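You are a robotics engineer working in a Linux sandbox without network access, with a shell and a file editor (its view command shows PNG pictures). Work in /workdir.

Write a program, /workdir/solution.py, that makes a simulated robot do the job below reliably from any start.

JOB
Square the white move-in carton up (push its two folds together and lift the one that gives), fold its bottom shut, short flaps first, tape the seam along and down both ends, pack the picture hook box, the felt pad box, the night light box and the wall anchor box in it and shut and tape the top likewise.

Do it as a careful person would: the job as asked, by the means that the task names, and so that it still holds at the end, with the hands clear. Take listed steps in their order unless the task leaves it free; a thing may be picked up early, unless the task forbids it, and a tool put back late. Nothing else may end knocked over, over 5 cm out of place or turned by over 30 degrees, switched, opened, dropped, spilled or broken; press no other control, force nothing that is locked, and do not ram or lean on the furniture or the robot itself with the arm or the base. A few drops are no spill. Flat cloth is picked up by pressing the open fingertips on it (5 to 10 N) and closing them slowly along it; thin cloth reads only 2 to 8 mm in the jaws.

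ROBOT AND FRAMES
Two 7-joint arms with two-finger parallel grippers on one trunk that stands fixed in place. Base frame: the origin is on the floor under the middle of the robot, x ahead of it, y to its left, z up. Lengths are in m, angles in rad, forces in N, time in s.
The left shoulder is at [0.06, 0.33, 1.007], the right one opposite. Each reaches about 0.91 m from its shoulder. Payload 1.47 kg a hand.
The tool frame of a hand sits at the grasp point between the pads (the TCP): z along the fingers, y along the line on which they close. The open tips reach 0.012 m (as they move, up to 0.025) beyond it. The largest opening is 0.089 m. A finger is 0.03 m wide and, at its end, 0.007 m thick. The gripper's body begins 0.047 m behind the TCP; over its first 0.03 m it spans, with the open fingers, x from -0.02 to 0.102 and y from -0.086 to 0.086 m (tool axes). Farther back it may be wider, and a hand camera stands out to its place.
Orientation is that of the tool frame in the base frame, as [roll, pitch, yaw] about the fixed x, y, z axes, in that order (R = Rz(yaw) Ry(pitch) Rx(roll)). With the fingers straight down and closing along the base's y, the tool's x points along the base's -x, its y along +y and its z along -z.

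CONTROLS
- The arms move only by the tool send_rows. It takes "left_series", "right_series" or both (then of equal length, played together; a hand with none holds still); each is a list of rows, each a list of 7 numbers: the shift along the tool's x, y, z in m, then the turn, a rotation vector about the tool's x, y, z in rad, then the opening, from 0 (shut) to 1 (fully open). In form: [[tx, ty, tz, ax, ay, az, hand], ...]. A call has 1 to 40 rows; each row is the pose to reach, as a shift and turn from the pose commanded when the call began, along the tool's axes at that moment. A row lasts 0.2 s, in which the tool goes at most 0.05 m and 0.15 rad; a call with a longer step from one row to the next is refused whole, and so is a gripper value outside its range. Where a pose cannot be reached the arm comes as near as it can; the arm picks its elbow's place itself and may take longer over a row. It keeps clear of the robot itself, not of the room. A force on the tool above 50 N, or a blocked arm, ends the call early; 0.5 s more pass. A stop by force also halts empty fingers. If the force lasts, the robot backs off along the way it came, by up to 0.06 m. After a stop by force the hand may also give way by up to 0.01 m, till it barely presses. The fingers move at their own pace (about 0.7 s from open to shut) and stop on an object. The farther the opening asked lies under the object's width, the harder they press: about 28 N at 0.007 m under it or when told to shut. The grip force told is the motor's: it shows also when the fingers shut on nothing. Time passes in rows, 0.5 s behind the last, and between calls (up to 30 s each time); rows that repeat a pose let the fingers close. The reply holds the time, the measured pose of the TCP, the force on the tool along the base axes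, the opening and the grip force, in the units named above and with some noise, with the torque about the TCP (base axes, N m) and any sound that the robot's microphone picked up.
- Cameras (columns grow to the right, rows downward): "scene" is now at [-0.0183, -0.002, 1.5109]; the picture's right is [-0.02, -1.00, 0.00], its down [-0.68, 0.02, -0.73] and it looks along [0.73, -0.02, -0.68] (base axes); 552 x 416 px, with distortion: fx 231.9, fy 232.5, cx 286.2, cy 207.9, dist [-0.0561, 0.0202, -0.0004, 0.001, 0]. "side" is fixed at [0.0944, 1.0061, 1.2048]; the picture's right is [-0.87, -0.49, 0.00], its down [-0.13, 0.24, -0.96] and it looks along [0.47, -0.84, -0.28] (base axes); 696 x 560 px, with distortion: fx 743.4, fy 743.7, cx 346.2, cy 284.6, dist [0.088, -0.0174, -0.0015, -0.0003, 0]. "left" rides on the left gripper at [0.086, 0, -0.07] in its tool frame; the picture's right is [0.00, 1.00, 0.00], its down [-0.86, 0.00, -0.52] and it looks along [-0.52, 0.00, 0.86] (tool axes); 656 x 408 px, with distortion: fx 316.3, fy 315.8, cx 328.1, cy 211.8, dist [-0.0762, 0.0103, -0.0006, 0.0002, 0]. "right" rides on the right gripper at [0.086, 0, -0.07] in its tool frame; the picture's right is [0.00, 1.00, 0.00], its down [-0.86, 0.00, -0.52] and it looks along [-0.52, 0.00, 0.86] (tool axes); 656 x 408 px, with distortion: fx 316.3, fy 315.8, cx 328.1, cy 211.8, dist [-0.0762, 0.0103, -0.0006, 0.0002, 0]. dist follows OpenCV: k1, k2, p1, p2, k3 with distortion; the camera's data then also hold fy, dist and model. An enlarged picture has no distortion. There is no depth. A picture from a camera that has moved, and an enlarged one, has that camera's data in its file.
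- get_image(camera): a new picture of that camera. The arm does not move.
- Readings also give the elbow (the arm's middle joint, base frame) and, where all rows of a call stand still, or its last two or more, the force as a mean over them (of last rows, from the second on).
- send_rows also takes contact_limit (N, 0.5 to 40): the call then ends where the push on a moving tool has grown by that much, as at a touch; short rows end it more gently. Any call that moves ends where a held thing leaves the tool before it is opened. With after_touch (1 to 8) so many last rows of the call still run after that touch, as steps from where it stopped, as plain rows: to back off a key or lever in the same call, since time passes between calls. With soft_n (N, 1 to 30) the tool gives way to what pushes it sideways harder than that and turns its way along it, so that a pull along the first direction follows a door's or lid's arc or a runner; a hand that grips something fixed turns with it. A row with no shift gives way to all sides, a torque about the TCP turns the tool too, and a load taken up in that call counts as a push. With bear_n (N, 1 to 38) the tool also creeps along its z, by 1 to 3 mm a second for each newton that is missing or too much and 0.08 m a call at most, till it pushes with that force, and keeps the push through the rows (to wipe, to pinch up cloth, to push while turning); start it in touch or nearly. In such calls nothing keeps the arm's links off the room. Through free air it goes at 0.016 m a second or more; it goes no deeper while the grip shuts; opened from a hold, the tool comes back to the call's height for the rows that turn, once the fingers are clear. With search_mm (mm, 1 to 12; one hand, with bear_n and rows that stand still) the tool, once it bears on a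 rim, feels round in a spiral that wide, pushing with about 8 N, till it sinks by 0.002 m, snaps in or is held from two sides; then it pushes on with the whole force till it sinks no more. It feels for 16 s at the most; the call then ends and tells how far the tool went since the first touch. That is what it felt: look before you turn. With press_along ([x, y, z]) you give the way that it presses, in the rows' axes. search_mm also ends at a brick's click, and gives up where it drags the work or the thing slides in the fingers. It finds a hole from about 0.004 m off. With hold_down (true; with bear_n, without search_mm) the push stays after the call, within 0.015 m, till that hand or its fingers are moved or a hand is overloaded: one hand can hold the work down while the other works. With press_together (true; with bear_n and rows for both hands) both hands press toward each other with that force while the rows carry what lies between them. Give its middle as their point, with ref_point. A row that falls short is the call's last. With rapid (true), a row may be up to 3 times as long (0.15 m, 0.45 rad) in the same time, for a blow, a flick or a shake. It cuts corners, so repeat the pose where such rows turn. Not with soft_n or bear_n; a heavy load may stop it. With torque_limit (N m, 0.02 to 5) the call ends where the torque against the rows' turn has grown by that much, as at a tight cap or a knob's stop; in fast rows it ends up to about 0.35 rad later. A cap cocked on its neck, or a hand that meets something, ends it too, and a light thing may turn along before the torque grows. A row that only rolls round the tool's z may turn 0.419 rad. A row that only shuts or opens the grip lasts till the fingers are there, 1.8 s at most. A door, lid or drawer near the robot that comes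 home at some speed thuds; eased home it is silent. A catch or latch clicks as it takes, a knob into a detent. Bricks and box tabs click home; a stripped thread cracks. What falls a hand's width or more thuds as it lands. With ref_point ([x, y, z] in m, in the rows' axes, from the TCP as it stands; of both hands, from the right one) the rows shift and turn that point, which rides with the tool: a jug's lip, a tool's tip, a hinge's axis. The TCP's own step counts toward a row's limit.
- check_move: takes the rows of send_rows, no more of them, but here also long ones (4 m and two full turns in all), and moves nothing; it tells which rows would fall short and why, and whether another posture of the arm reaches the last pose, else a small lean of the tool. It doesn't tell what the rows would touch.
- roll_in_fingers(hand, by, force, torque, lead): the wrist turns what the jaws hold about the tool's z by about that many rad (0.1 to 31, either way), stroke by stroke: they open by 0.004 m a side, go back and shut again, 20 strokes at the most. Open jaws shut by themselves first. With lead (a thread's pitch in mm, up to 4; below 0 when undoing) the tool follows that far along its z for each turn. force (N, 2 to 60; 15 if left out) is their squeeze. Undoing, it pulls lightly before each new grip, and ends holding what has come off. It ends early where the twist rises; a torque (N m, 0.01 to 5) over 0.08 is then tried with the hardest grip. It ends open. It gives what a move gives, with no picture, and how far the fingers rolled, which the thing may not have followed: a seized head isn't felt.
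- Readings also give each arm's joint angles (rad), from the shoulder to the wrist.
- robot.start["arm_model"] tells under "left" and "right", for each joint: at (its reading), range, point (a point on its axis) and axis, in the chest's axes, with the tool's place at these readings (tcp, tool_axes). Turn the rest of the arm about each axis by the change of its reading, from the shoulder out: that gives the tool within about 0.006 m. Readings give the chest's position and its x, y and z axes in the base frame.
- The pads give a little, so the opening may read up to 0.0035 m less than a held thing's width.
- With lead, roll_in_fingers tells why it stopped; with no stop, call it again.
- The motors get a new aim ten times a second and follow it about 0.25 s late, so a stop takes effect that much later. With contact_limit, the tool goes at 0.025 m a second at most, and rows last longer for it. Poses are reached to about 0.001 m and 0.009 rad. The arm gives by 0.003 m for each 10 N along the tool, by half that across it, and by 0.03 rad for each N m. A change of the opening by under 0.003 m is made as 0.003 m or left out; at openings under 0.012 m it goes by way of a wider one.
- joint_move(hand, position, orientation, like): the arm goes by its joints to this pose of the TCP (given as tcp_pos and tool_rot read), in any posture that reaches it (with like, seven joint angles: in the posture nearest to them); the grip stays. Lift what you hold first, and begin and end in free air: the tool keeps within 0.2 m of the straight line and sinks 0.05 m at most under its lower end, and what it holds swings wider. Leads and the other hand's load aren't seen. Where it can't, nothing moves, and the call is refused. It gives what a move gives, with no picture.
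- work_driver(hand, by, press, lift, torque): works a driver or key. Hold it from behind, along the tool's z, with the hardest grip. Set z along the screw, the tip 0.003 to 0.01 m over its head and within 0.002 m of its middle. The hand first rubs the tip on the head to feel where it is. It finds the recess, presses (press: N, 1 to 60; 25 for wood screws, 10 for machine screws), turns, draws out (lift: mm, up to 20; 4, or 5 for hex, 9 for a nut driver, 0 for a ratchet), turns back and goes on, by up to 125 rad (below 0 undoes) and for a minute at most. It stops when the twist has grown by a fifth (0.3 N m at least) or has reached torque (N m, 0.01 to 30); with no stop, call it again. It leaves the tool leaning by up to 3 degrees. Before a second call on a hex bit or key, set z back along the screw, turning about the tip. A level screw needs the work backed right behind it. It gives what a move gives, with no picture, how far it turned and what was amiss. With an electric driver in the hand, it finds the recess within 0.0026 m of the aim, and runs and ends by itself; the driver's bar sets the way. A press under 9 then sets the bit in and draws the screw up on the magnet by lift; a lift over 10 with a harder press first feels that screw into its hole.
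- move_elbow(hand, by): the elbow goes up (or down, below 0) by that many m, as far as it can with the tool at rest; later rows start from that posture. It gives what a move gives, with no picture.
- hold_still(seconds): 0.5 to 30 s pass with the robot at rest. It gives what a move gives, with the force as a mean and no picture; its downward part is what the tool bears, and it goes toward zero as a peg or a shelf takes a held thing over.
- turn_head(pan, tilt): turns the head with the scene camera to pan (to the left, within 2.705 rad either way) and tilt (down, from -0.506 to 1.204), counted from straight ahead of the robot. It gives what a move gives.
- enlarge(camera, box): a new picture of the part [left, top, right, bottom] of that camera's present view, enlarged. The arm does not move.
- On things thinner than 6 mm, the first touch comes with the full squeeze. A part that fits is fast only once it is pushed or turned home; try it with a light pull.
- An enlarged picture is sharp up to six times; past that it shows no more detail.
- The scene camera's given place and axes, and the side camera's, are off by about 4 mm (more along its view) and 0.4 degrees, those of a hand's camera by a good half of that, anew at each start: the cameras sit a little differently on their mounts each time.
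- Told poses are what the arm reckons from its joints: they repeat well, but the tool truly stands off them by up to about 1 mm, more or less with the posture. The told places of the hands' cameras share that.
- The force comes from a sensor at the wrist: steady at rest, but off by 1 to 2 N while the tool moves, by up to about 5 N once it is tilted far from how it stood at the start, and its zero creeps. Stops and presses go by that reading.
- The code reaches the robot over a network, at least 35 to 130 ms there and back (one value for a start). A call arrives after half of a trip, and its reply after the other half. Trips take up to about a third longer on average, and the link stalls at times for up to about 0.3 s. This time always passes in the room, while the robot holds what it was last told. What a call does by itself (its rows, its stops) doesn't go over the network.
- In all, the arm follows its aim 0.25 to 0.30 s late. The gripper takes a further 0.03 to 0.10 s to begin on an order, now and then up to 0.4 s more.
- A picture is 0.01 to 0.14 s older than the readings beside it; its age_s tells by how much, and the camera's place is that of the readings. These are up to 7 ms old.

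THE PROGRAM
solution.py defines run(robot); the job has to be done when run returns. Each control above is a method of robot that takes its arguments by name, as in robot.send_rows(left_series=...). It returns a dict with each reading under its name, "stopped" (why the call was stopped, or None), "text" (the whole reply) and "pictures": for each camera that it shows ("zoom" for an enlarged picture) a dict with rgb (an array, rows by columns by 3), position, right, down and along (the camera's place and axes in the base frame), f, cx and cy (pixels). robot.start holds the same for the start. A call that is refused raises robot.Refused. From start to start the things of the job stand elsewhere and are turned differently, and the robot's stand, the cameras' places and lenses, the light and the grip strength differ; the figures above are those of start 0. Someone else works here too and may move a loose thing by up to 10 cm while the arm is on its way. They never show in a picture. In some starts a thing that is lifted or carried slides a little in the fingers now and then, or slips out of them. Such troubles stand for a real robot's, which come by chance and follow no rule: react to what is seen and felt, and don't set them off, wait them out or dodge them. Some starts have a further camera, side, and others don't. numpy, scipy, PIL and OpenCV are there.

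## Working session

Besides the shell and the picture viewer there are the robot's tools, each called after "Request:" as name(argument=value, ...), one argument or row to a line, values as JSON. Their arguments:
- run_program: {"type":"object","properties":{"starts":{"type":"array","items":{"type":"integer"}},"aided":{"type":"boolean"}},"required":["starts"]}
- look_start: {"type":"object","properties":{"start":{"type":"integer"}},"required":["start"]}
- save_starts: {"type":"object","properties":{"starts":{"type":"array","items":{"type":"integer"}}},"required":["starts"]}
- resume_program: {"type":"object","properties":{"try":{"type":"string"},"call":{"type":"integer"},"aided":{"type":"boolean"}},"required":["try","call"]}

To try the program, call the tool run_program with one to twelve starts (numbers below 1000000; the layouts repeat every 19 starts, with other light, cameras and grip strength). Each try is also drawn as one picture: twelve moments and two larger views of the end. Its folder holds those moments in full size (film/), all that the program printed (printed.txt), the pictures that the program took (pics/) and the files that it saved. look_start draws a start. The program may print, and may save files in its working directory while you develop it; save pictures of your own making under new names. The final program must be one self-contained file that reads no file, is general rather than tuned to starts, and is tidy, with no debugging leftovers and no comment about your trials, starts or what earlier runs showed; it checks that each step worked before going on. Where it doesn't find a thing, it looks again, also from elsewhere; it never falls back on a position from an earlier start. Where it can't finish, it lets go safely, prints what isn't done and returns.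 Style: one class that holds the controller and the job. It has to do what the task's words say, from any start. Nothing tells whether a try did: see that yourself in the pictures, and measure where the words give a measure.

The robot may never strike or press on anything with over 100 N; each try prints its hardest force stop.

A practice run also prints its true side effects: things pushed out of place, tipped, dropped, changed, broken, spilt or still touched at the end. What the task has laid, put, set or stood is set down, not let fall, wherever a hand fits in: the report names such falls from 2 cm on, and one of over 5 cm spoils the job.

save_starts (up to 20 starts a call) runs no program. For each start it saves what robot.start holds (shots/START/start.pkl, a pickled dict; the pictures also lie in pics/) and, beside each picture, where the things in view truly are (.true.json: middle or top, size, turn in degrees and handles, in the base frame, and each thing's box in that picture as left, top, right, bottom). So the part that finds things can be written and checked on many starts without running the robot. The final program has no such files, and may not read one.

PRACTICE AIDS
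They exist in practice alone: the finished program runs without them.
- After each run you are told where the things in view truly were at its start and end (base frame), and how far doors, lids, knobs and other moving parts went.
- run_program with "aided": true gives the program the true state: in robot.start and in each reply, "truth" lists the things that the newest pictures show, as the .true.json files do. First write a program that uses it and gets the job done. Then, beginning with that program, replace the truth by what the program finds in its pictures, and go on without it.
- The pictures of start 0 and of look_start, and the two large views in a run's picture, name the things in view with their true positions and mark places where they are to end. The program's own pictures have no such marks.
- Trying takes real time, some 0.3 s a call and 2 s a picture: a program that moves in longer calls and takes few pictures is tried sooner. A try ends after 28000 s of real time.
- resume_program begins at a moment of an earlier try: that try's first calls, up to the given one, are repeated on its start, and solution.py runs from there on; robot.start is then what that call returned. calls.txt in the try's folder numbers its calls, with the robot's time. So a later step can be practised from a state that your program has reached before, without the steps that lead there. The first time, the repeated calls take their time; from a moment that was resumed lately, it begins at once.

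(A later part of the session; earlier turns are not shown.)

```bash
cd /workdir && sed -n 265,482p src/d_job.py
```

```text
        for _ in range(3):
            start = self.hover(lambda place: {"right": pinching(place, -0.03, 0.04)}, 1.05, self.find_open_tube)
            self.go("right", pinching(start, -0.02, 0.04), pinching(start, 0.025, 0.04), speed=EASY)
            if self.grip("right", 0.0) > 0.002:
                self.go("right", *(pinching(between(start, spot, share), 0.025, 0.0)
                                   for share in np.linspace(0, 1, 9)[1:]), speed=0.008, turn=0.05)
                self.carton = spot
            self.grip("right", 0.03)
            self.nudge("right", 0.06 * UP)
            self.park("right")
            self.find_open_tube()
            if apart(self.carton, spot) < 0.02 and abs(self.carton.yaw - spot.yaw) < 5:
                return
        raise Trouble("the carton does not slide round")

    def turn_upright(self):
        """Two quarter turns, by way of standing on an end."""
        def find():
            self.find_shape({self.middle: standing(ON_FLAPS, SHUT) if self.middle == ON_FLAPS else ENDWISE})
            return self.carton._replace(yaw=self.carton.yaw - 90)

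        spot = self.work_spot(UPRIGHT)
        for low, high, rest in ((ON_FLAPS, 0.92, ON_END), (ON_END, 0.878, UPRIGHT)):
            if self.middle == low:
                self.roll(find, spot._replace(yaw=spot.yaw - 90), WIDTH, (low, high, rest), (60, -30))
                self.middle, self.carton = rest, spot

    # Folding the flaps

    @staticmethod
    def on_flap(hinge, outward, angle, radius, off, axes, side=1):
        """Shut fingers on the outer face (side -1: the inner) of a flap that is folded in by this angle."""
        normal = (outward * cos(angle) + UP * sin(angle)) * side
        return touching(hinge + radius * (UP * cos(angle) - outward * sin(angle)) + normal * (CARD / 2 + off),
                        normal, axes)

    def folding_short(self, hand, place, middle, angle, radius=0.05, off=0.0):
        """The right hand takes the far short flap, the left hand the near one."""
        sign, leans = (1, [-0.25, 0.03, 0.03]) if hand == "right" else (-1, [0.35, 0.35, 0.1])
        lean = np.interp(angle, [20, 80, 150], leans)
        outward = heading(place.yaw) * sign
        axes = frame(-UP - outward * lean + heading(place.yaw + 90) * sign * 0.13, outward)
        hinge = point(place, sign * LENGTH / 2, 0.0, middle + SHORT_HINGE)
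        return self.on_flap(hinge, outward, angle, radius, off, axes)

    def folding_long(self, hand, place, middle, angle, radius=0.05, off=0.0, along=0.0):
        lean, back = (26.5, 0.4) if hand == "left" else (np.clip(12 - angle, 26.5, 45), 0.0)
        outward = heading(place.yaw + 90) * SIDES[hand]
        hinge = point(place, along, SIDES[hand] * WIDTH / 2, middle + HEIGHT / 2)
        axes = frame(-UP * cos(lean) - outward * sin(lean) + back * heading(place.yaw), outward)
        return self.on_flap(hinge, outward, angle, radius, off, axes)

    def beside_long(self, hand, place, middle, height=0.0):
        """A hand outside the long flap on its side, however far that is spread."""
        step = (0, 0.03, 0.075) if middle == ON_FLAPS else (SPREAD[hand], 0.1 if hand == "right" else 0.07, 0.01)
        return shifted(self.folding_long(hand, place, middle, *step), height * UP)

    @staticmethod
    def holding_short(place, along, z, gap=OPEN):
        """The right hand with its fingertips in line with the seam, out of the left long flap's way."""
        outward = heading(place.yaw - 90)
        return touching(point(place, along, -0.038, z), UP, leaning(outward, 12, outward), gap)

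    @staticmethod
    def holding_seam(place, z):
        """Open jaws with a fingertip on each long flap, near the end where the tape comes last."""
        way = heading(place.yaw)
        return touching(point(place, -0.05, 0.0, z), UP, leaning(-way, 28, way), 0.06)

    @staticmethod
    def holding_strip(place, z):
        """Shut fingers on the left long flap, out of the gun's way."""
        return touching(point(place, -0.02, 0.058, z), UP, leaning(heading(place.yaw + 90), 35, heading(place.yaw)))

    def fold_short_flaps(self):
        """Bend the bottom's short flaps in turn; the idle hand keeps the carton from sliding."""
        def poses(hand, *steps):
            return [self.folding_short(hand, self.carton, ON_FLAPS, *step) for step in steps]

        self.hover(lambda place: {hand: self.folding_short(hand, place, ON_FLAPS, 0, 0.11, 0.014) for hand in HANDS},
                   ON_FLAPS + 0.18, lambda: self.find_carton(ON_FLAPS, ALL_UP, LONG_UP, shears=(-8, -4, 0, 4, 8)))
        for hand, idle in (HANDS[::-1], HANDS):
            self.move({hand: poses(hand, (0, 0.055, 0.014)), idle: poses(idle, (0, -0.008, 0.014))}, 0.02)
            self.tare(hand)
            self.move({hand: poses(hand, (0, 0.055)), idle: poses(idle, (0, -0.008))}, SLOW)
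            self.go(hand, *poses(hand, *((angle, 0.052) for angle in np.linspace(10, 110, 11))), speed=0.008)
            self.dwell(hand, 6)
            self.go(hand, *poses(hand, *((angle,) for angle in np.linspace(110, 45, 5)), (25, 0.06, 0.01)), speed=EASY)
            self.move({hand: poses(hand, (0, 0.055, 0.014)), idle: poses(idle, (0, -0.008, 0.014))}, 0.02)
        self.move({hand: [within_reach(hand, poses(hand, (0, 0.11, 0.014))[0])] for hand in HANDS})

    def dwell(self, hand, seconds):
        """Hold a flap bent until its crease has set."""
        self.wait(seconds)
        if np.linalg.norm(self.force(hand)) < 1.0:
            raise Trouble("a flap has slipped from under the finger")

    def crease_short_flaps(self):
        """Press both short flaps so far into the empty carton that they spring back no higher than its rim."""
        def play(steps, speed):
            self.move({hand: [self.folding_short(hand, self.carton, ON_FLAPS, *step) for step in steps]
                       for hand in HANDS}, speed)

        self.hover(lambda place: {hand: self.folding_short(hand, place, ON_FLAPS, 0, 0.11, 0.014) for hand in HANDS},
                   ON_FLAPS + 0.16, lambda: self.find_carton(ON_FLAPS, LONG_UP))
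        play([(20, 0.1), (50, 0.052)], 0.02)
        play([(angle, 0.052) for angle in np.linspace(60, 156, 10)], 0.008)
        self.wait(10)
        play([(angle,) for angle in np.linspace(156, 70, 6)] + [(20, 0.1)], EASY)

    def pin_short_flaps(self):
        """Fold the top's near flap, then the far one with jaws so wide that they end up holding both down."""
        def near(place, angle, radius=0.046, off=0.0):
            outward = -heading(place.yaw)
            hinge = point(place, -LENGTH / 2, 0.028, UPRIGHT + SHORT_HINGE)
            return self.on_flap(hinge, outward, angle, radius, off, leaning(outward, np.interp(angle, [0, 65], [18, 38]), outward))

        def far(angle, radius=0.064, off=0.0):
            off += CARD / 2
            return self.holding_short(place, (LENGTH - OPEN) / 2 - radius * sin(angle) + off * cos(angle),
                                      UPRIGHT + SHORT_HINGE + radius * cos(angle) + off * sin(angle))

        stack = FLOOR + BOXES[0].height + BOXES[2].height
        place = self.hover(lambda place: {"left": shifted(near(place, 0, 0.11, 0.03), 0.06 * heading(place.yaw + 90)),
                                          "right": self.holding_short(place, 0.05, UPRIGHT + 0.17, 0.0)},
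                           UPRIGHT + 0.2, lambda: self.find_carton(UPRIGHT, SHORT_UP, (None, 55, None, 0), (None, 55, None, 55)))
        self.tare(*HANDS)
        if self.flaps[1] == 0:
            self.go("right", self.holding_short(place, 0.05, stack + 0.015, 0.0), speed=0.025)
            self.go("right", self.holding_short(place, 0.05, stack + 0.002, 0.0), speed=SLOW)
            self.hold_down("right", 10.0, 0.0004)
        self.go("left", near(place, 0, 0.055, 0.02), speed=0.02)
        self.go("left", *(near(place, angle) for angle in range(0, 101, 10)), speed=0.008)
        self.press("left", -UP, 11.0, 0.018)
        self.go("right", self.holding_short(place, 0.05, UPRIGHT + 0.15, 0.0), far(0, 0.1, 0.014), speed=0.03)
        self.grip("right", OPEN)
        self.go("right", far(0, 0.064, 0.014), speed=EASY)
        self.go("right", *(far(angle) for angle in range(0, 97, 8)), speed=0.008)
        self.hold_down("right", 13.0, 0.0006, 0.035)
        self.go("left", near(place, 70, 0.046, 0.02), near(place, 0, 0.11, 0.03), speed=0.02)
        self.travel({"left": shifted(self.beside_long("left", place, UPRIGHT, 0.11), 0.1 * heading(place.yaw + 150))}, 1.0)
        self.go("left", self.beside_long("left", place, UPRIGHT, 0.08))

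    def fold_long_flap(self, hand, along):
        def poses(*angles):
            return [self.folding_long(hand, self.carton, self.middle, angle, np.interp(angle, [0, 45], [0.062, 0.048]), 0.0, along)
                    for angle in angles]

        self.go(hand, self.beside_long(hand, self.carton, self.middle))
        self.tare(hand)
        self.go(hand, *poses(*range(SPREAD[hand], 0, 10) if self.middle == UPRIGHT else (), 0), speed=EASY)
        for angles in ((10, 20), (30, 40), (55, 70, 85, 95)):
            self.go(hand, *poses(*angles), speed=0.008)
            if np.linalg.norm(self.force(hand)) > 22:
                raise Trouble("a long flap catches on the short ones")

    def fold_long_flaps(self):
        """Fold the long flaps over the short ones and end with the left hand on both."""
        middle, top = self.middle, self.middle + HEIGHT / 2 + CARD / 2
        if middle == UPRIGHT and not self.top_folded:
            self.pin_short_flaps()
        else:
            self.hover(lambda place: {hand: self.beside_long(hand, place, middle, 0.11) for hand in HANDS}, middle + 0.18,
                       lambda: self.find_carton(middle, LONG_UP, AJAR, SHUT))
        place = self.carton
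        if middle == ON_FLAPS:
            self.go("right", self.folding_long("right", place, middle, 0, -0.008, 0.03))
            self.go("right", self.folding_long("right", place, middle, 0, -0.008), speed=0.008)
        self.fold_long_flap("left", 0.0)
        self.hold_down("left", 18.0)
        if middle == UPRIGHT:
            self.top_folded = True
            self.nudge("right", 0.1 * UP, 0.02)
            self.go("right", self.beside_long("right", place, middle, 0.12))
        self.fold_long_flap("right", 0.05)
        self.go("left", self.folding_long("left", place, middle, 50, 0.06, 0.04), speed=EASY)
        self.travel({"left": self.holding_seam(place, top + 0.075)}, top + 0.1)
        self.tare("left")
        self.go("left", self.holding_seam(place, top + 0.003), speed=0.008)
        self.hold_down("left", 12.0)
        self.go("right", self.folding_long("right", place, middle, 60, 0.05, 0.05, 0.05), self.beside_long("right", place, middle, 0.13))
        self.hold_down("left", 16.0)

    # Packing

    def spread_long_flaps(self):
        """Bend the long flaps outward so that a hand fits in; each holds the carton down for the other."""
        def pinch(depth, gap, angle=0.0):
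            return self.pinching("left", self.carton, UPRIGHT, depth, gap, angle)

        def push(angle, radius=0.052, off=0.0):
            outward = heading(self.carton.yaw - 90)
            hinge = point(self.carton, 0.0, -WIDTH / 2, UPRIGHT + HEIGHT / 2)
            return self.on_flap(hinge, outward, -angle, radius, off, leaning(outward, 5 + angle / 8, outward), side=-1)

        self.hover(lambda place: {"left": within_reach("left", pinch(-0.03, 0.04)),
                                  "right": shifted(push(0, 0.12), heading(place.yaw - 90) * 0.1)},
                   0.98, lambda: self.find_carton(UPRIGHT, ALL_UP, SHORT_UP))
        self.go("left", pinch(-0.02, 0.04), pinch(0.035, 0.04), speed=EASY)
        if self.grip("left", 0.0) < 0.002:
            raise Trouble("the left long flap is not in the jaws")
        self.go("right", push(0, 0.11, 0.012), push(0, 0.055, 0.012), speed=0.02)
        self.tare("right")
        self.go("right", *(push(angle) for angle in np.linspace(0, 112, 13)), speed=0.008)
        self.go("left", *(pinch(0.035, 0.0, angle) for angle in range(10, 61, 10)), speed=EASY, turn=0.07)
        self.dwell("right", 5)
        self.go("left", *(pinch(0.035, 0.0, angle) for angle in (45, 30, 18)), speed=EASY, turn=0.07)
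        self.go("right", *(push(angle) for angle in range(100, 39, -15)), push(30, 0.06, 0.01), push(20, 0.11), speed=EASY)
        self.grip("left", 0.03)
        self.go("left", pinch(-0.03, 0.03, 18), speed=0.02)
        self.park(*HANDS, height=0.98)

    @staticmethod
    def box_hold(box, turn=0, pitch=BOX_PITCH):
        """The hand on a box, seen from the middle of its underside; turned by 90, it takes the ends."""
        span = box.length if turn % 180 else box.width
        return touching(UP * max(0.003, box.height - 0.026), UP, leaning(-heading(turn), pitch, heading(turn)), span)
```

```bash
cd /workdir && cat src/e_run.py src/c_see.py
```

```text
    # The whole job

    def withdraw(self):
        """Put down what the hands hold, let go of the carton and park."""
        def rise(hand):
            if self.held[hand]:
                raised = shifted(self.aim[hand], max(0.0, self.middle + 0.25 - self.aim[hand].at[2]) * UP)
                self.go(hand, within_reach(hand, raised), speed=0.02)

        def put_down(hand):
            if self.held[hand] == GUN:
                self.put_gun_back()
            elif self.held[hand]:
                self.put_aside(hand)

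        def let_go(hand):
            if not self.held[hand] and not self.parked(hand):
                self.grip(hand, min(OPEN, self.pose(hand).gap + 0.015))
                self.go(hand, within_reach(hand, shifted(self.aim[hand], 0.06 * UP)), speed=EASY)

        def leave(hand):
            if not self.held[hand]:
                self.park(hand)

        for action in (rise, put_down, let_go, leave) * 2:
            for hand in HANDS[::-1]:
                with contextlib.suppress(Trouble, self.robot.Refused):
                    action(hand)

    def attempt(self, step):
        """Do a step; if it fails, let go and begin it anew from what is then seen."""
        for tries_left in range(5, -1, -1):
            try:
                return step()
            except (Trouble, self.robot.Refused) as trouble:
                print(f"Trouble: {trouble}")
                self.withdraw()
                if not tries_left or any(self.held.values()):
                    raise

    def stages(self):
        return [("squaring the carton up", [self.survey, self.square_up]),
                ("folding the bottom's short flaps", [self.stand_up, self.swing_round, self.fold_short_flaps, self.crease_short_flaps]),
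                ("shutting and taping the bottom", [self.seal]),
                ("turning the carton upright", [self.turn_upright, self.spread_long_flaps]),
                *((f"packing the {box.name}", [partial(self.pack, box)]) for box in BOXES),
                ("shutting and taping the top", [self.seal])]

    def do_job(self):
        stages = self.stages()
        for index, (_, steps) in enumerate(stages):
            try:
                for step in steps:
                    self.attempt(step)
            except (Trouble, self.robot.Refused):
                print("Not done: " + "; ".join(name for name, _ in stages[index:]) + ".")
                return
        print("The carton is packed and taped.")


def run(robot):
    CartonJob(robot).do_job()

    # Looking

    def picture(self, control, **arguments):
        picture = dict(next(iter(self.call(control, **arguments)["pictures"].values())))
        return corrected(picture, self.sight_error) if arguments["camera"] == "scene" else picture

    def correct_sight(self, seen, true):
        """Correct the scene camera by a point that it has seen and a hand camera has measured from nearby."""
        def misfit(error):
            camera = corrected(self.overview, error - self.sight_error)
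            return np.hstack([(project(camera, spot) - pixel) / 0.35 for pixel, spot in self.sightings] + [error / SIGHT_DOUBT])

        self.sightings.append((project(self.overview, seen), true))
        error = least_squares(misfit, self.sight_error).x
        self.overview, self.sight_error = corrected(self.overview, error - self.sight_error), error

    def look_around(self):
        self.overview = self.picture("get_image", camera="scene")
        return self.overview

    def look_at(self, spot, radius):
        """An enlarged picture of the scene camera."""
        rows, columns = self.overview["rgb"].shape[:2]
        half = self.overview["f"] * radius / ((spot - self.overview["position"]) @ self.overview["along"])
        half = np.minimum([half, half * rows / columns], [columns / 2, rows / 2])
        middle = np.clip(project(self.overview, spot), half, [columns, rows] - half)
        return self.picture("enlarge", camera="scene", box=[int(v) for v in (*(middle - half), *(middle + half))])

    def views(self, hand, spot):
        """Pictures of the table: from the head, first round this spot, and then from a hand held over it."""
        yield self.look_at(spot, 0.4)
        self.park(*HANDS)
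        yield self.look_around()
        for half in (LEFT_HALF, RIGHT_HALF):
            yield self.look_at(half, 0.45)
        self.travel({hand: Pose(np.array([0.45, spot[1], 1.1]), leaning(-AHEAD, 45, AHEAD), OPEN)}, 1.06)
        picture = self.picture("get_image", camera=hand)
        self.park(hand)
        yield picture

    def find_flat(self):
        """The flat carton; its yaw points from the fold that stays down to the fold that lifts."""
        def stencil(along, across):
            outside = np.maximum(abs(along) - FLAT[0] / 2, abs(across) - FLAT[1] / 2)
            return outside < 0, (outside >= 0) & (outside < 0.02)

        for view in self.views("right", (LEFT_HALF + 2 * RIGHT_HALF) / 3):
            masks = colours(plan_view(view, FLAT_TOP))
            rough, score = best_match([masks["white"], masks["blue"]], stencil, 0.26, range(-180, 0, 4))
            if score < 0.7:
                continue
            picture = self.look_at(point(rough, z=FLAT_TOP), 0.32)
            flat, seen = fit_edges(picture, FLAT_EDGES, rough, 0.02, 5)
            if seen < 0.6:
                continue
            grey = picture["rgb"].mean(-1).astype(np.float32)
            slots = []
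            for side in (-1, 1):
                strip = lattice(side * (LENGTH - WIDTH) / 2 + np.linspace(-0.008, 0.008, 17),
                                np.r_[-0.115:-0.06:0.005, 0.065:0.12:0.005], FLAT_TOP)
                shade = np.median(sample(grey, project(picture, placed(flat, strip))), axis=1)
                slots.append(shade.min() / shade.max())
            return flat if slots[0] < slots[1] else flat._replace(yaw=flat.yaw + 180)
        raise Trouble("the flat carton is not to be seen")

    def fit_flat(self, guess):
        """The flat carton where it should be, or else wherever it has got to."""
        picture = self.look_at(point(guess, z=FLAT_TOP), 0.32)
        flat, seen = fit_edges(picture, FLAT_EDGES, guess, 0.025, 6)
        return flat if seen > 0.6 else self.find_flat()

    def look_at_shape(self, place, shape, margin):
        corners = placed(place, np.vstack(seen_edges(self.overview, place, shape)))
        return self.look_at((corners.min(0) + corners.max(0)) / 2, 0.24 + margin)

    def find_shape(self, shapes):
        """Which of these shapes the carton has, and its place: near the last, or wherever it has got to."""
        fits, guess = [], self.carton
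        for shift, turn, handicap in ((0.02, 8, 0.0), (0.12, 24, 0.08)):
            picture = self.look_at_shape(guess, list(shapes.values())[len(shapes) // 2], shift)
            for name, shape in shapes.items():
                place, seen = fit_edges(picture, seen_edges(picture, guess, shape), guess, shift, turn)
                fits.append((seen - handicap, name, place))
            seen, name, place = max(fits, key=lambda fit: fit[0])
            if seen > 0.8:
                break
        if seen < 0.58:
            raise Trouble("the carton does not stand as it should")
        self.carton, self.shape = place, shapes[name]
        return name

    def glimpse(self, shape, shift, turn):
        """The place of the carton while the hands hide a part of it, or None."""
        picture = self.look_at_shape(self.carton, shape, 0.75 * shift)
        place, seen = fit_edges(picture, seen_edges(picture, self.carton, shape), self.carton, shift, turn)
        return place if seen > 0.4 else None

    def stays_put(self):
        place = self.glimpse(self.shape, 0.11, 0)
        return place is not None and apart(place, self.carton) < 0.006

    def find_tube(self):
        """Look at the carton on its side; returns how far its end walls are raised."""
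        return self.find_shape({angle: tube(angle) for angle in (2, 15, 30, 45, 60, 72, 82, 90, 98, 106)})

    def find_carton(self, middle, *flaps, shears=(SHEAR,)):
        """Look where the standing carton is now; its upper flaps stand at one of these sets of angles."""
        self.flaps, _ = self.find_shape({(angles, shear): standing(middle, angles, shear) for angles in flaps for shear in shears})
        return self.carton

    def find_open_tube(self):
        return self.find_carton(ON_FLAPS, ALL_UP, shears=range(-12, 13, 4))

    def find_box(self, box):
        """A box by the colours of its lid, wherever it lies outside the carton."""
        def stencil(along, across):
            outside = np.maximum(abs(along) - box.length / 2, abs(across) - box.width / 2)
            stripe = across > 0.27 * box.width
            return (outside < 0) & ~stripe, (outside < 0) & stripe, (outside > 0.004) & (outside < 0.016)

        def match(picture):
            masks = colours(plan_view(picture, BOARD + box.height))
            along, across = local(self.carton, MAP)
            label = masks[box.label] & ((abs(along) > LENGTH / 2) | (abs(across) > WIDTH / 2))
            return best_match([label, masks[box.stripe], ~label], stencil, 0.07, range(-180, 180, 6))

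        for view in self.views("left", LEFT_HALF):
            rough, score = match(view)
            if score > 0.35:
                picture = self.look_at(point(rough, z=BOARD + box.height), 0.15)
                rough, score = match(picture)
                place, seen = max((self.fit_box(picture, box, rough._replace(yaw=rough.yaw + turn), 0.026)
                                   for turn in (0, 90)), key=lambda fit: fit[1])
                if score > 0.5 and seen > 0.7:
                    return place
        raise Trouble(f"the {box.name} is not to be seen")

    @staticmethod
    def fit_box(picture, box, guess, shift):
        shapes = [block(box.length, box.width, box.height, foot) for foot in (BOARD, TABLE)]
        return max((fit_edges(picture, seen_edges(picture, guess, shape), guess, shift, 12) for shape in shapes),
                   key=lambda fit: fit[1])

    def find_gun(self):
        """The middle of the gun's roll, and the way that its tip points."""
        def stencil(along, across):
            radius = np.hypot(along, across)
            handle = (abs(along + 0.125) < 0.055) & (abs(across - GUN_GRIP[1]) < 0.012)
            return radius < 0.03, (radius > 0.038) & (radius < 0.052), handle

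        for view in self.views("right", RIGHT_HALF):
            masks = colours(plan_view(view, TABLE + 0.05))
            rough, score = best_match([masks["red"], masks["orange"], masks["red"]], stencil, 0.2, range(-180, 180, 6))
            gun = self.fit_gun(rough) if score > 0.6 else None
            if gun:
                return gun
        raise Trouble("the tape gun is not to be seen")

    def fit_gun(self, guess):
        gun, seen = fit_edges(self.look_at(point(guess, -0.05, z=TABLE + 0.04), 0.2), GUN_EDGES, guess, 0.015, 8)
        return gun if seen > 0.55 else None

    def find_slip(self):
        """How the held gun lies between the pads, by the rim of its red hub in the hand camera's picture."""
        def misfit(slip):
            to_gun = joined(slipped(self.first_hold, *slip), inverse(self.pose("right")))
            eye, ways = to_gun.at + to_gun.axes @ picture["position"], lines @ to_gun.axes.T
            return np.linalg.norm(eye[:2] + ways[:, :2] * (ROLL_TOP - eye[2]) / ways[:, 2:], axis=1) - HUB_RADIUS

        picture = self.picture("get_image", camera="right")
        r, g, b = cv2.split(cv2.blur(np.float32(picture["rgb"]), (5, 5)))
        red = cv2.morphologyEx(np.uint8((r - b > 12) & (g - b < 0.27 * (r - b))), cv2.MORPH_OPEN, np.ones((9, 9), np.uint8))
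        blobs, _ = cv2.findContours(red, cv2.RETR_EXTERNAL, cv2.CHAIN_APPROX_NONE)
        rim = max(blobs, key=cv2.contourArea, default=np.zeros((0, 1, 2)))[::4, 0]
        rim = rim[((rim > 0) & (rim + 1 < red.shape[::-1])).all(1)]
        if len(rim) > 30:
            lines = sight_lines(picture, rim)
            fit = least_squares(misfit, np.zeros(3), loss="soft_l1", f_scale=0.0003)
            if np.mean(abs(fit.fun) < 0.001) > 0.6 and abs(fit.x[2]) < 0.008:
                return fit.x[:2]
        raise Trouble("the tape gun hangs askew in the hand")

    def check_hold(self):
        """Allow for how far the gun has slid and turned between the pads; returns whether that is little."""
        slip = self.find_slip() - self.first_slip
        self.gun_hold = slipped(self.first_hold, *slip)
        return abs(slip[0]) < 0.012 and abs(slip[1]) < 0.15

    def map_table(self, flat=None):
        """Chart the table's front edge and how far each spot lies from anything but the flat carton."""
        view = plan_view(self.look_around(), TABLE)
        masks = colours(view)
        bare = masks["blue"] & ~masks["azure"]
        if flat:
            light = np.where(bare, view[..., 2], 0)[:, abs(MAP[0, :, 1] + 0.15) < 0.4]
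            rows = np.percentile(light, 70, axis=1)
            self.table_edge = MAP[np.argmax(rows > 0.75 * np.median(light[light > 0])), 0, 0]
            along, across = local(flat, MAP)
            bare |= (abs(along) < FLAT[0] / 2 + 0.014) & (abs(across) < FLAT[1] / 2 + 0.014)
        taken = ~bare & (MAP[..., 0] > self.table_edge + 0.015)
        taken = cv2.morphologyEx(np.uint8(taken), cv2.MORPH_OPEN, np.ones((8, 8), np.uint8))
        along, across = local(self.gun, MAP)
        taken[np.hypot(along, across) < 0.056] = 1
        taken[(along > -0.19) & (along < 0.12) & (abs(across - GUN_GRIP[1]) < 0.015)] = 1
        self.clearance = MAP_CELL * (cv2.distanceTransform(1 - taken, cv2.DIST_L2, 5)
                                     - cv2.distanceTransform(taken, cv2.DIST_L2, 5))

    def room(self, points):
        """How far the nearest of each set of points stays from other things."""
        return sample(self.clearance, ((points[..., :2] - MAP_CORNER) / MAP_CELL)[..., ::-1]).min(-1)

    def best_spot(self, wish, yaws, zones, foot, poses, swept=None, butt=None):
        """The place near wish with room in its zones, the table under its foot and its poses in reach.

        The points of swept need room on the way there, and the point butt keeps off the right shoulder.
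        """
        grid = lattice(wish.x % 0.01 + np.arange(0.42, 0.76, 0.01), wish.y + np.arange(-0.25, 0.25, 0.01), 0.0)
        grid, best = grid.reshape(-1, 3), (-np.inf, wish)
        for yaw in yaws:
            origin = Place(0.0, 0.0, yaw)
            margins = [self.room(grid[:, None] + placed(origin, zones)),
                       grid[:, 0] + placed(origin, foot)[:, 0].min() - self.table_edge]
            margins += [spare_reach(hand, shifted(pose, grid)) for hand, pose in poses(origin)]
            for share in (0.25, 0.5, 0.75) if swept is not None else ():
                passing = grid[:, None] * share + placed(between(wish, origin, share), swept)
                margins.append(self.room(passing) + 0.012)
            if butt is not None:
                margins.append(np.linalg.norm(grid + placed(origin, butt) - SHOULDERS["right"], axis=1) - 0.17)
            score = (np.minimum(np.min(margins, axis=0), 0.015) * 30 + np.minimum(margins, 0.03).sum(0)
                     - np.linalg.norm(grid - point(wish), axis=1) - 0.002 * abs(yaw - wish.yaw))
            if score.max() > best[0]:
                best = (score.max(), Place(*grid[score.argmax(), :2], yaw))
        return best[1]
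```

```bash
cd /workdir && cat src/a_head.py
```

```text
"""Square up a flat carton, tape its bottom, pack four small boxes and tape its top."""
import contextlib
import math
import re
from collections import namedtuple
from functools import partial

import cv2
import numpy as np
from scipy.optimize import least_squares
from scipy.spatial.transform import Rotation

HANDS = ("left", "right")
SIDES = {"left": 1, "right": -1}
UP = np.array([0.0, 0.0, 1.0])
AHEAD = np.array([1.0, 0.0, 0.0])
TABLE = 0.74
LEFT_HALF, RIGHT_HALF = np.array([0.68, 0.14, TABLE]), np.array([0.68, -0.48, TABLE])

# The carton: walls between their creases, card and flaps.
LENGTH, WIDTH, HEIGHT, CARD, FLAP = 0.22, 0.15, 0.102, 0.0035, 0.075
SHORT_HINGE = HEIGHT / 2 - 0.004          # above the walls' middle
SHEAR = 2                                 # degrees by which the creases spring back with the short flaps folded in
FLAT = (LENGTH + WIDTH, HEIGHT + 2 * FLAP)
FLAT_TOP = TABLE + 0.008
ON_FLAPS = TABLE + FLAP + HEIGHT / 2      # height of the walls' middle, bottom up
ON_END = TABLE + (LENGTH + CARD) / 2      # the same, standing on an end
UPRIGHT = TABLE + (HEIGHT + CARD) / 2     # the same, standing on its bottom

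# How its upper flaps may stand: the left, the near, the right and the far one, in degrees inward.
ALL_UP, SHUT = (0, 0, 0, 0), (None,) * 4
LONG_UP, SHORT_UP, AJAR = (0, None, 0, None), (None, 0, None, 0), (45, None, 45, None)
SPREAD = {"left": -35, "right": -85}      # beyond where the long flaps rest while the carton is packed

# The boxes in packing order, with the colours of their lids. They go into two stacks across the seam.
Box = namedtuple("Box", "name length width height label stripe")
BOXES = (
    Box("picture hook box", 0.082, 0.052, 0.034, "yellow", "black"),
    Box("felt pad box", 0.084, 0.048, 0.028, "green", "white"),
    Box("night light box", 0.078, 0.056, 0.038, "azure", "yellow"),
    Box("wall anchor box", 0.080, 0.050, 0.033, "red", "white"),
)
BOARD = TABLE + 0.009                     # what they lie on at first
FLOOR = TABLE + 0.009                     # of the upright carton
STACKS = ((0.032, 26), (-0.043, 0))       # near edge along the seam, and the lean that clears the end wall
BOX_PITCH = 20                            # of the fingers, which keeps the camera above the carton's rim

# The tape gun lying on its side; x runs from the middle of its roll toward its tip.
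GUN = namedtuple("Tool", "name")("tape gun")
GUN_GRIP = np.array([-0.083, -0.0255, TABLE + 0.036])
GUN_RIM = np.array([0.106, -0.064, TABLE + 0.001])   # what it leans on when it is tilted
GUN_BUTT = np.array([-0.1885, -0.0255, TABLE + 0.029])
ROLLER = np.array([0.108, -0.0595, TABLE + 0.030])
ROLLER_RADIUS = 0.0125
HUB_RADIUS, ROLL_RADIUS, ROLL_TOP = 0.0365, 0.054, TABLE + 0.055
TAPE_ENDS = {ON_FLAPS: 0.066, UPRIGHT: 0.050}        # how far the roller goes down an end wall
NEAR_LEAN = 63                            # of the gun at the near wall, which it then meets almost end on

OPEN = 0.089
FAST, EASY, SLOW = 0.04, 0.012, 0.004     # metres a row
SHOULDERS = {"left": np.array([0.06, 0.33, 1.007]), "right": np.array([0.06, -0.33, 1.007])}
PARKED = {"left": np.array([0.38, 0.64, 1.08]), "right": np.array([0.38, -0.64, 1.08])}
LEAST_TWIST = {"left": -225.0, "right": -170.0}
HAND_CORNERS = np.array([(x, y * side, z) for side in (-1, 1) for x, y, z in (
    (0.0, 0.09, -0.055), (0.108, 0.02, -0.068), (-0.058, 0.02, -0.122), (-0.038, 0.051, -0.15))])
SIGHT_DOUBT = np.array([0.006] * 3 + [0.007] * 3)    # of the scene camera's place and axes

MAP_CORNER, MAP_CELL, MAP_SHAPE = np.array([0.25, -0.9]), 0.004, (220, 380)

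Pose = namedtuple("Pose", "at axes gap", defaults=(None,))
Place = namedtuple("Place", "x y yaw")
Shape = namedtuple("Shape", "base rise flaps", defaults=((),))


class Trouble(Exception):
    """A step has not worked."""


class OutOfReach(Trouble):
    """An arm has fallen short of its pose."""


def sin(degrees):
    return math.sin(math.radians(degrees))


def cos(degrees):
    return math.cos(math.radians(degrees))


def wrap(degrees, period=360.0):
    return (degrees + period / 2) % period - period / 2


def unit(vector):
    return np.asarray(vector, float) / np.linalg.norm(vector)


def heading(degrees):
    return np.array([cos(degrees), sin(degrees), 0.0])


def bearing(vector):
    return math.degrees(math.atan2(vector[1], vector[0]))


def point(place, along=0.0, across=0.0, z=0.0):
    """A point given in the frame of a thing on the table; z is its height above the floor."""
    c, s = cos(place.yaw), sin(place.yaw)
    return np.array([place.x + along * c - across * s, place.y + along * s + across * c, z])


def between(start, end, share):
    return Place(*(a + (b - a) * share for a, b in zip(start, end)))


def apart(one, other):
    return math.hypot(one.x - other.x, one.y - other.y)


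def frame(z, x):
    """Tool axes with the fingers along z and the camera toward x."""
    z = unit(z)
    x = unit(x - z * (x @ z))
    y = np.array([z[1] * x[2] - z[2] * x[1], z[2] * x[0] - z[0] * x[2], z[0] * x[1] - z[1] * x[0]])
    return np.column_stack([x, y, z])


def leaning(toward, degrees, camera):
    """Tool axes with the fingers down and the wrist leaning toward a direction."""
    return frame(-UP * cos(degrees) - toward * sin(degrees), camera)


def finger_reach(gap):
    """How far the fingertips stand beyond the TCP at this opening."""
    return math.sqrt(0.055 ** 2 - (gap / 2 - 0.009) ** 2) - 0.0298


def tips_at(at, axes, gap=0.0):
    """The pose that has the middle between the fingertips at this point."""
    return Pose(at - axes[:, 2] * finger_reach(gap), axes, gap)


def touching(at, normal, axes, gap=0.0):
    """The pose whose fingertips just touch the face that has this point and normal."""
    depth = 0.014 * abs(axes[:, 0] @ normal) + (gap / 2 + 0.007) * abs(axes[:, 1] @ normal)
    return tips_at(at + normal * depth, axes, gap)


def shifted(pose, by):
    return pose._replace(at=pose.at + by)


def joined(outer, inner):
    """A pose that is given in the frame of another, in the frame that holds that one."""
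    return Pose(outer.at + outer.axes @ inner.at, outer.axes @ inner.axes, inner.gap)


def inverse(pose):
    return Pose(-pose.axes.T @ pose.at, pose.axes.T, pose.gap)


def crosswise(place):
    """The direction across a thing that points away from the robot."""
    return heading(wrap(place.yaw + 90, 180))


def lying_pose(place, z=0.0):
    return Pose(point(place, z=z), frame(UP, heading(place.yaw)))


def swing_twist(axes):
    """Split tool axes into the tilt from straight down and the camera's heading."""
    z = axes[:, 2]
    level = math.hypot(z[0], z[1])
    swing = np.array([z[1], -z[0], 0.0]) * (math.atan2(level, -z[2]) / max(level, 1e-9))
    return swing, bearing(Rotation.from_rotvec(-swing).apply(axes[:, 0]))


def from_swing_twist(swing, twist):
    return Rotation.from_rotvec(swing).as_matrix() @ frame(-UP, heading(twist))


def turn_between(one, other):
    return Rotation.from_matrix(one.T @ other).as_rotvec()


def spare_reach(hand, pose):
    """How far the wrist stays inside the range of its arm, neither stretched nor folded."""
    z = pose.axes[:, 2]
    offset = pose.at - 0.247 * z - SHOULDERS[hand]
    axial = offset @ z
    span = np.hypot(axial, np.sqrt(np.maximum((offset ** 2).sum(-1) - axial ** 2, 0.0)) - 0.076)
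    return np.minimum(0.645 - span, span - 0.125)


def within_reach(hand, pose, spare=0.012):
    """A pose in free air, drawn toward the shoulder as far as the arm needs."""
    back = unit((SHOULDERS[hand] - pose.at) * [1, 1, 0])
    for distance in np.arange(0.0, 0.2, 0.002):
        if spare_reach(hand, shifted(pose, back * distance)) > spare:
            return shifted(pose, back * distance)
    return pose


def spare_room(carton, pose):
    """How far a hand stays from the upright carton and its spread flaps."""
    corners = pose.at + HAND_CORNERS @ pose.axes.T
    along, across = local(carton, corners)
    side = WIDTH / 2 + np.interp(corners[:, 2], [UPRIGHT + HEIGHT / 2, UPRIGHT + HEIGHT / 2 + FLAP], [0.003, 0.035])
    return np.max([abs(along) - LENGTH / 2, abs(across) - side, corners[:, 2] - TABLE - HEIGHT - FLAP], axis=0).min()


def corrected(picture, error):
    """The picture with its camera shifted and turned."""
    turn = Rotation.from_rotvec(error[3:])
    return dict(picture, position=picture["position"] + error[:3],
                **{key: turn.apply(picture[key]) for key in ("right", "down", "along")})


def project(picture, points):
    """Pixels (column, row) of points in the base frame."""
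    offset = np.asarray(points, float) - np.asarray(picture["position"])
    depth = np.maximum(offset @ np.asarray(picture["along"]), 1e-3)
    x = np.clip(offset @ np.asarray(picture["right"]) / depth, -2.0, 2.0)
    y = np.clip(offset @ np.asarray(picture["down"]) / depth, -2.0, 2.0)
    if picture.get("dist") is not None:
        k1, k2, p1, p2, k3 = picture["dist"]
        r = x * x + y * y
        bulge = 1 + r * (k1 + r * (k2 + r * k3))
        x, y = (x * bulge + 2 * p1 * x * y + p2 * (r + 2 * x * x),
                y * bulge + 2 * p2 * x * y + p1 * (r + 2 * y * y))
    return np.stack([picture["cx"] + picture["f"] * x,
                     picture["cy"] + (picture.get("fy") or picture["f"]) * y], -1)


def sight_lines(picture, pixels):
    """The directions in which the camera sees these pixels."""
    lens = np.array([[picture["f"], 0, picture["cx"]], [0, picture.get("fy") or picture["f"], picture["cy"]], [0, 0, 1]])
    level = cv2.undistortPoints(np.float64(pixels)[:, None], lens, np.float64(picture.get("dist", np.zeros(5))))[:, 0]
    return picture["along"] + level @ np.array([picture["right"], picture["down"]])


def sample(image, pixels, border=cv2.BORDER_REPLICATE):
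    pixels = np.atleast_2d(pixels).astype(np.float32)
    grid = pixels if pixels.ndim == 3 else pixels[None]
    values = cv2.remap(image, grid[..., 0], grid[..., 1], cv2.INTER_LINEAR, borderMode=border)
    return values if pixels.ndim == 3 else values[0]


def placed(place, points):
    """Points of a thing's own frame in the base frame."""
    c, s = cos(place.yaw), sin(place.yaw)
    return np.asarray(points) @ np.array([[c, s, 0], [-s, c, 0], [0, 0, 1]]) + [place.x, place.y, 0]


def local(place, points):
    """Points of the base frame along and across a thing."""
    offset = points - point(place)
    return offset @ heading(place.yaw), offset @ heading(place.yaw + 90)


def lattice(xs, ys, z):
    x, y = np.meshgrid(xs, ys, indexing="ij")
    return np.stack([x, y, np.full_like(x, z)], -1)


def patch(back, front, right, left):
    """Points that fill a rectangle in a thing's own frame."""
    along, across = (np.linspace(a, b, 2 + int((b - a) / 0.03)) for a, b in ((back, front), (right, left)))
    return lattice(along, across, 0.0).reshape(-1, 3)


MAP = lattice(*(MAP_CORNER[i] + MAP_CELL * np.arange(MAP_SHAPE[i]) for i in range(2)), 0.0)


def plan_view(picture, z):
    """The picture as a map of the level plane at height z; black where it is not seen."""
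    return sample(picture["rgb"], project(picture, MAP + z * UP), cv2.BORDER_CONSTANT)


def colours(rgb):
    """Masks of the colours that tell the things apart."""
    r, g, b = np.moveaxis(np.log(rgb.astype(np.float32) + 8), -1, 0)
    seen = rgb.max(-1) > 0
    return {
        "blue": (b - r > 0.22) & (b - g > 0.05),
        "azure": (b - r > 0.6) & (b - g > 0.22) & (b > math.log(90)),
        "white": (abs(b - r) < 0.22) & (abs(g - r) < 0.15) & (g > math.log(105)),
        "red": (r - g > 0.6) & (g - b < 0.25),
        "orange": (r - b > 0.75) & (g - b > 0.3) & (r - g > 0.28),
        "yellow": (g - b > 0.6) & (r - g < 0.28),
        "green": (g - r > 0.22) & (g - b > 0.1),
        "black": seen & (rgb.max(-1) < 75),
        "seen": seen,
    }


def best_match(layers, stencil, radius, yaws):
    """Place and score of the best match of a stencil, which gives one weight map a layer."""
    cells = np.arange(-round(radius / MAP_CELL), round(radius / MAP_CELL) + 1) * MAP_CELL
    x, y = np.meshgrid(cells, cells, indexing="ij")
    best = (-np.inf, None)
    for yaw in yaws:
        weights = stencil(x * cos(yaw) + y * sin(yaw), y * cos(yaw) - x * sin(yaw))
        shares = [cv2.filter2D(layer.astype(np.float32), -1, np.float32(weight / weight.sum()),
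                               borderType=cv2.BORDER_CONSTANT) for layer, weight in zip(layers, weights)]
        score = np.prod(np.maximum(shares, 0.0), axis=0) ** (1 / len(layers))
        cell = np.unravel_index(score.argmax(), score.shape)
        if score[cell] > best[0]:
            best = (float(score[cell]), Place(*(MAP_CORNER + MAP_CELL * np.array(cell)), float(yaw)))
    return best[1], best[0]


def outline(corners, closed=True):
    corners = [np.asarray(corner, float) for corner in corners]
    return list(zip(corners, corners[1:] + corners[:1] * closed))


def rectangle(length, width, z):
    return outline([(a * length / 2, b * width / 2, z) for a, b in ((1, 1), (-1, 1), (-1, -1), (1, -1))])


def circle(radius, z):
    return outline([heading(angle) * radius + UP * z for angle in range(0, 360, 15)])


FLAT_EDGES = rectangle(*FLAT, FLAT_TOP)
GUN_EDGES = circle(ROLL_RADIUS, ROLL_TOP) + circle(HUB_RADIUS, ROLL_TOP) + [
    (np.array([-0.185, side, z]), np.array([-0.065, side, z]))
    for side, z in ((-0.0375, TABLE + 0.04), (-0.0135, TABLE + 0.02))]
GUN_PADS = Pose(GUN_GRIP, frame(heading(90), AHEAD))


def on_gun(pitch):
    """The hand on the gun's handle, in the gun's frame."""
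    return Pose(GUN_GRIP, leaning(-AHEAD, pitch, AHEAD), 0.0)


def slipped(hold, along, turn, aside=0.0):
    """A hold on the gun after that has slid along the pads and turned between them (in rad)."""
    pads = joined(GUN_PADS, inverse(lying_pose(Place(along, 0.0, math.degrees(turn)), aside)))
    return joined(pads, joined(inverse(GUN_PADS), hold))


def upright_hold(gun):
    """The most upright hold that is in reach: it leaves the wrist most room at the carton's near wall."""
    holds = [on_gun(pitch) for pitch in range(0, 36, 5)]
    return next((hold for hold in holds if spare_reach("right", joined(lying_pose(gun), hold)) > 0.012), holds[-1])


def block(length, width, height, foot=TABLE):
    return Shape(np.array([corner for corner, _ in rectangle(length, width, foot)]), UP * height)


def tube(angle):
    """The carton on its side with its end walls raised by this angle, in the frame of the flat."""
    fold = np.array([-FLAT[0] / 2, -FLAT[1] / 2, TABLE + CARD / 2])
    wall = np.array([WIDTH * cos(angle), 0.0, WIDTH * sin(angle) + CARD])
    return Shape(fold + [0 * AHEAD, LENGTH * AHEAD, LENGTH * AHEAD + wall, wall], np.array([0.0, FLAT[1], 0.0]))


def standing(middle, angles, shear=SHEAR):
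    """The carton with its walls' middle at this height and those upper flaps that have an angle."""
    base, rise, _ = block(LENGTH + CARD, WIDTH + CARD, middle + HEIGHT / 2 - TABLE)
    base[:, 0] += base[:, 1] * sin(shear if middle == ON_FLAPS else -shear)
    flaps = [(a + 0.005 * unit(b - a), b - 0.005 * unit(b - a), FLAP * (UP * cos(angle) - unit((a + b) * [1, 1, 0]) * sin(angle)))
             for (a, b), angle in zip(outline(base + rise), angles) if angle is not None]
    return Shape(base, rise, flaps)


ENDWISE = Shape(block(HEIGHT + FLAP, WIDTH + CARD, 0.0).base - FLAP / 2 * AHEAD, (LENGTH + CARD) * UP)


def seen_edges(picture, place, shape):
    """The edges of those faces of a prism that look toward the camera, and the outlines of its flaps."""
    def keyed(lines):
        return {tuple(np.round(a + b, 4)): (a, b) for a, b in lines}

    base, rise, flaps = shape
    eye = np.array([*local(place, np.asarray(picture["position"])), picture["position"][2]])
    edges = {}
    for face in [base, base + rise] + [np.array([a, b, b + rise, a + rise]) for a, b in outline(base)]:
        normal = unit(np.cross(face[1] - face[0], face[2] - face[1]))
        normal *= np.sign(normal @ (face.mean(0) - base.mean(0) - rise / 2))
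        if normal @ unit(eye - face.mean(0)) > 0.08:
            edges.update(keyed(outline(face)))
    for a, b, flap in flaps:
        edges.pop(*keyed([(a, b)]), None)
        edges.update(keyed(outline([a, a + flap, b + flap, b], closed=False)))
    return list(edges.values())


def fit_edges(picture, edges, guess, shift, turn):
    """Slide and turn a thing's edges onto those in the picture: its place and the share that is seen."""
    points, directions = [], []
    spacing = sum(np.linalg.norm(b - a) for a, b in edges) / 130
    for a, b in edges:
        count = max(1, round(np.linalg.norm(b - a) / spacing))
        points += [a + (b - a) * (i + 0.5) / count for i in range(count)]
        directions += [unit(b - a)] * count
    points, directions = np.array(points), np.array(directions)
    size = np.sqrt((points[:, :2] ** 2).sum(1).mean())
    metres = np.linalg.norm(placed(guess, points.mean(0)) - picture["position"]) / picture["f"]
    image = np.log(picture["rgb"].astype(np.float32) + 25)

    def contrast(view, place, offsets, across):
        pixels = project(picture, placed(place, points)[None] + offsets[:, None])
        tangent = project(picture, placed(place, points + 0.001 * directions)) - project(picture, placed(place, points))
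        normal = tangent[:, ::-1] * [1, -1] * across / (np.linalg.norm(tangent, axis=1, keepdims=True) + 1e-9)
        jump = np.linalg.norm(sample(view, pixels + normal) - sample(view, pixels - normal), axis=-1)
        return jump / (jump + 0.25)

    step = max(min(shift / 5, size / 22), 0.8 * metres)
    leads = [guess]
    while True:
        across = max(1.2, step / metres)
        view = cv2.GaussianBlur(image, (0, 0), 0.6 * across)
        span = np.arange(-round(shift / step), round(shift / step) + 1) * step
        offsets = lattice(span, span, 0.0).reshape(-1, 3)
        yaw_step = math.degrees(step / size)
        found = []
        for lead in leads:
            trials = []
            for k in range(-round(turn / yaw_step), round(turn / yaw_step) + 1):
                trial = lead._replace(yaw=lead.yaw + k * yaw_step)
                scores = contrast(view, trial, offsets, across).mean(1)
                trials += [(scores[i], Place(trial.x + offsets[i, 0], trial.y + offsets[i, 1], trial.yaw))
                           for i in np.argsort(scores)[-12:]]
            found += trials
        leads = []
        for _, place in sorted(found, reverse=True):
            if len(leads) < 4 and all(apart(place, other) + size * abs(math.radians(place.yaw - other.yaw))
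                                      > 2.5 * step for other in leads):
                leads.append(place)
        if step < 0.6 * metres:
            seen = contrast(view, leads[0], np.zeros((1, 3)), 1.5) > 0.25
            return leads[0], float(seen.mean())
        shift, turn, step = step, yaw_step * (turn > 0), step / 2
```

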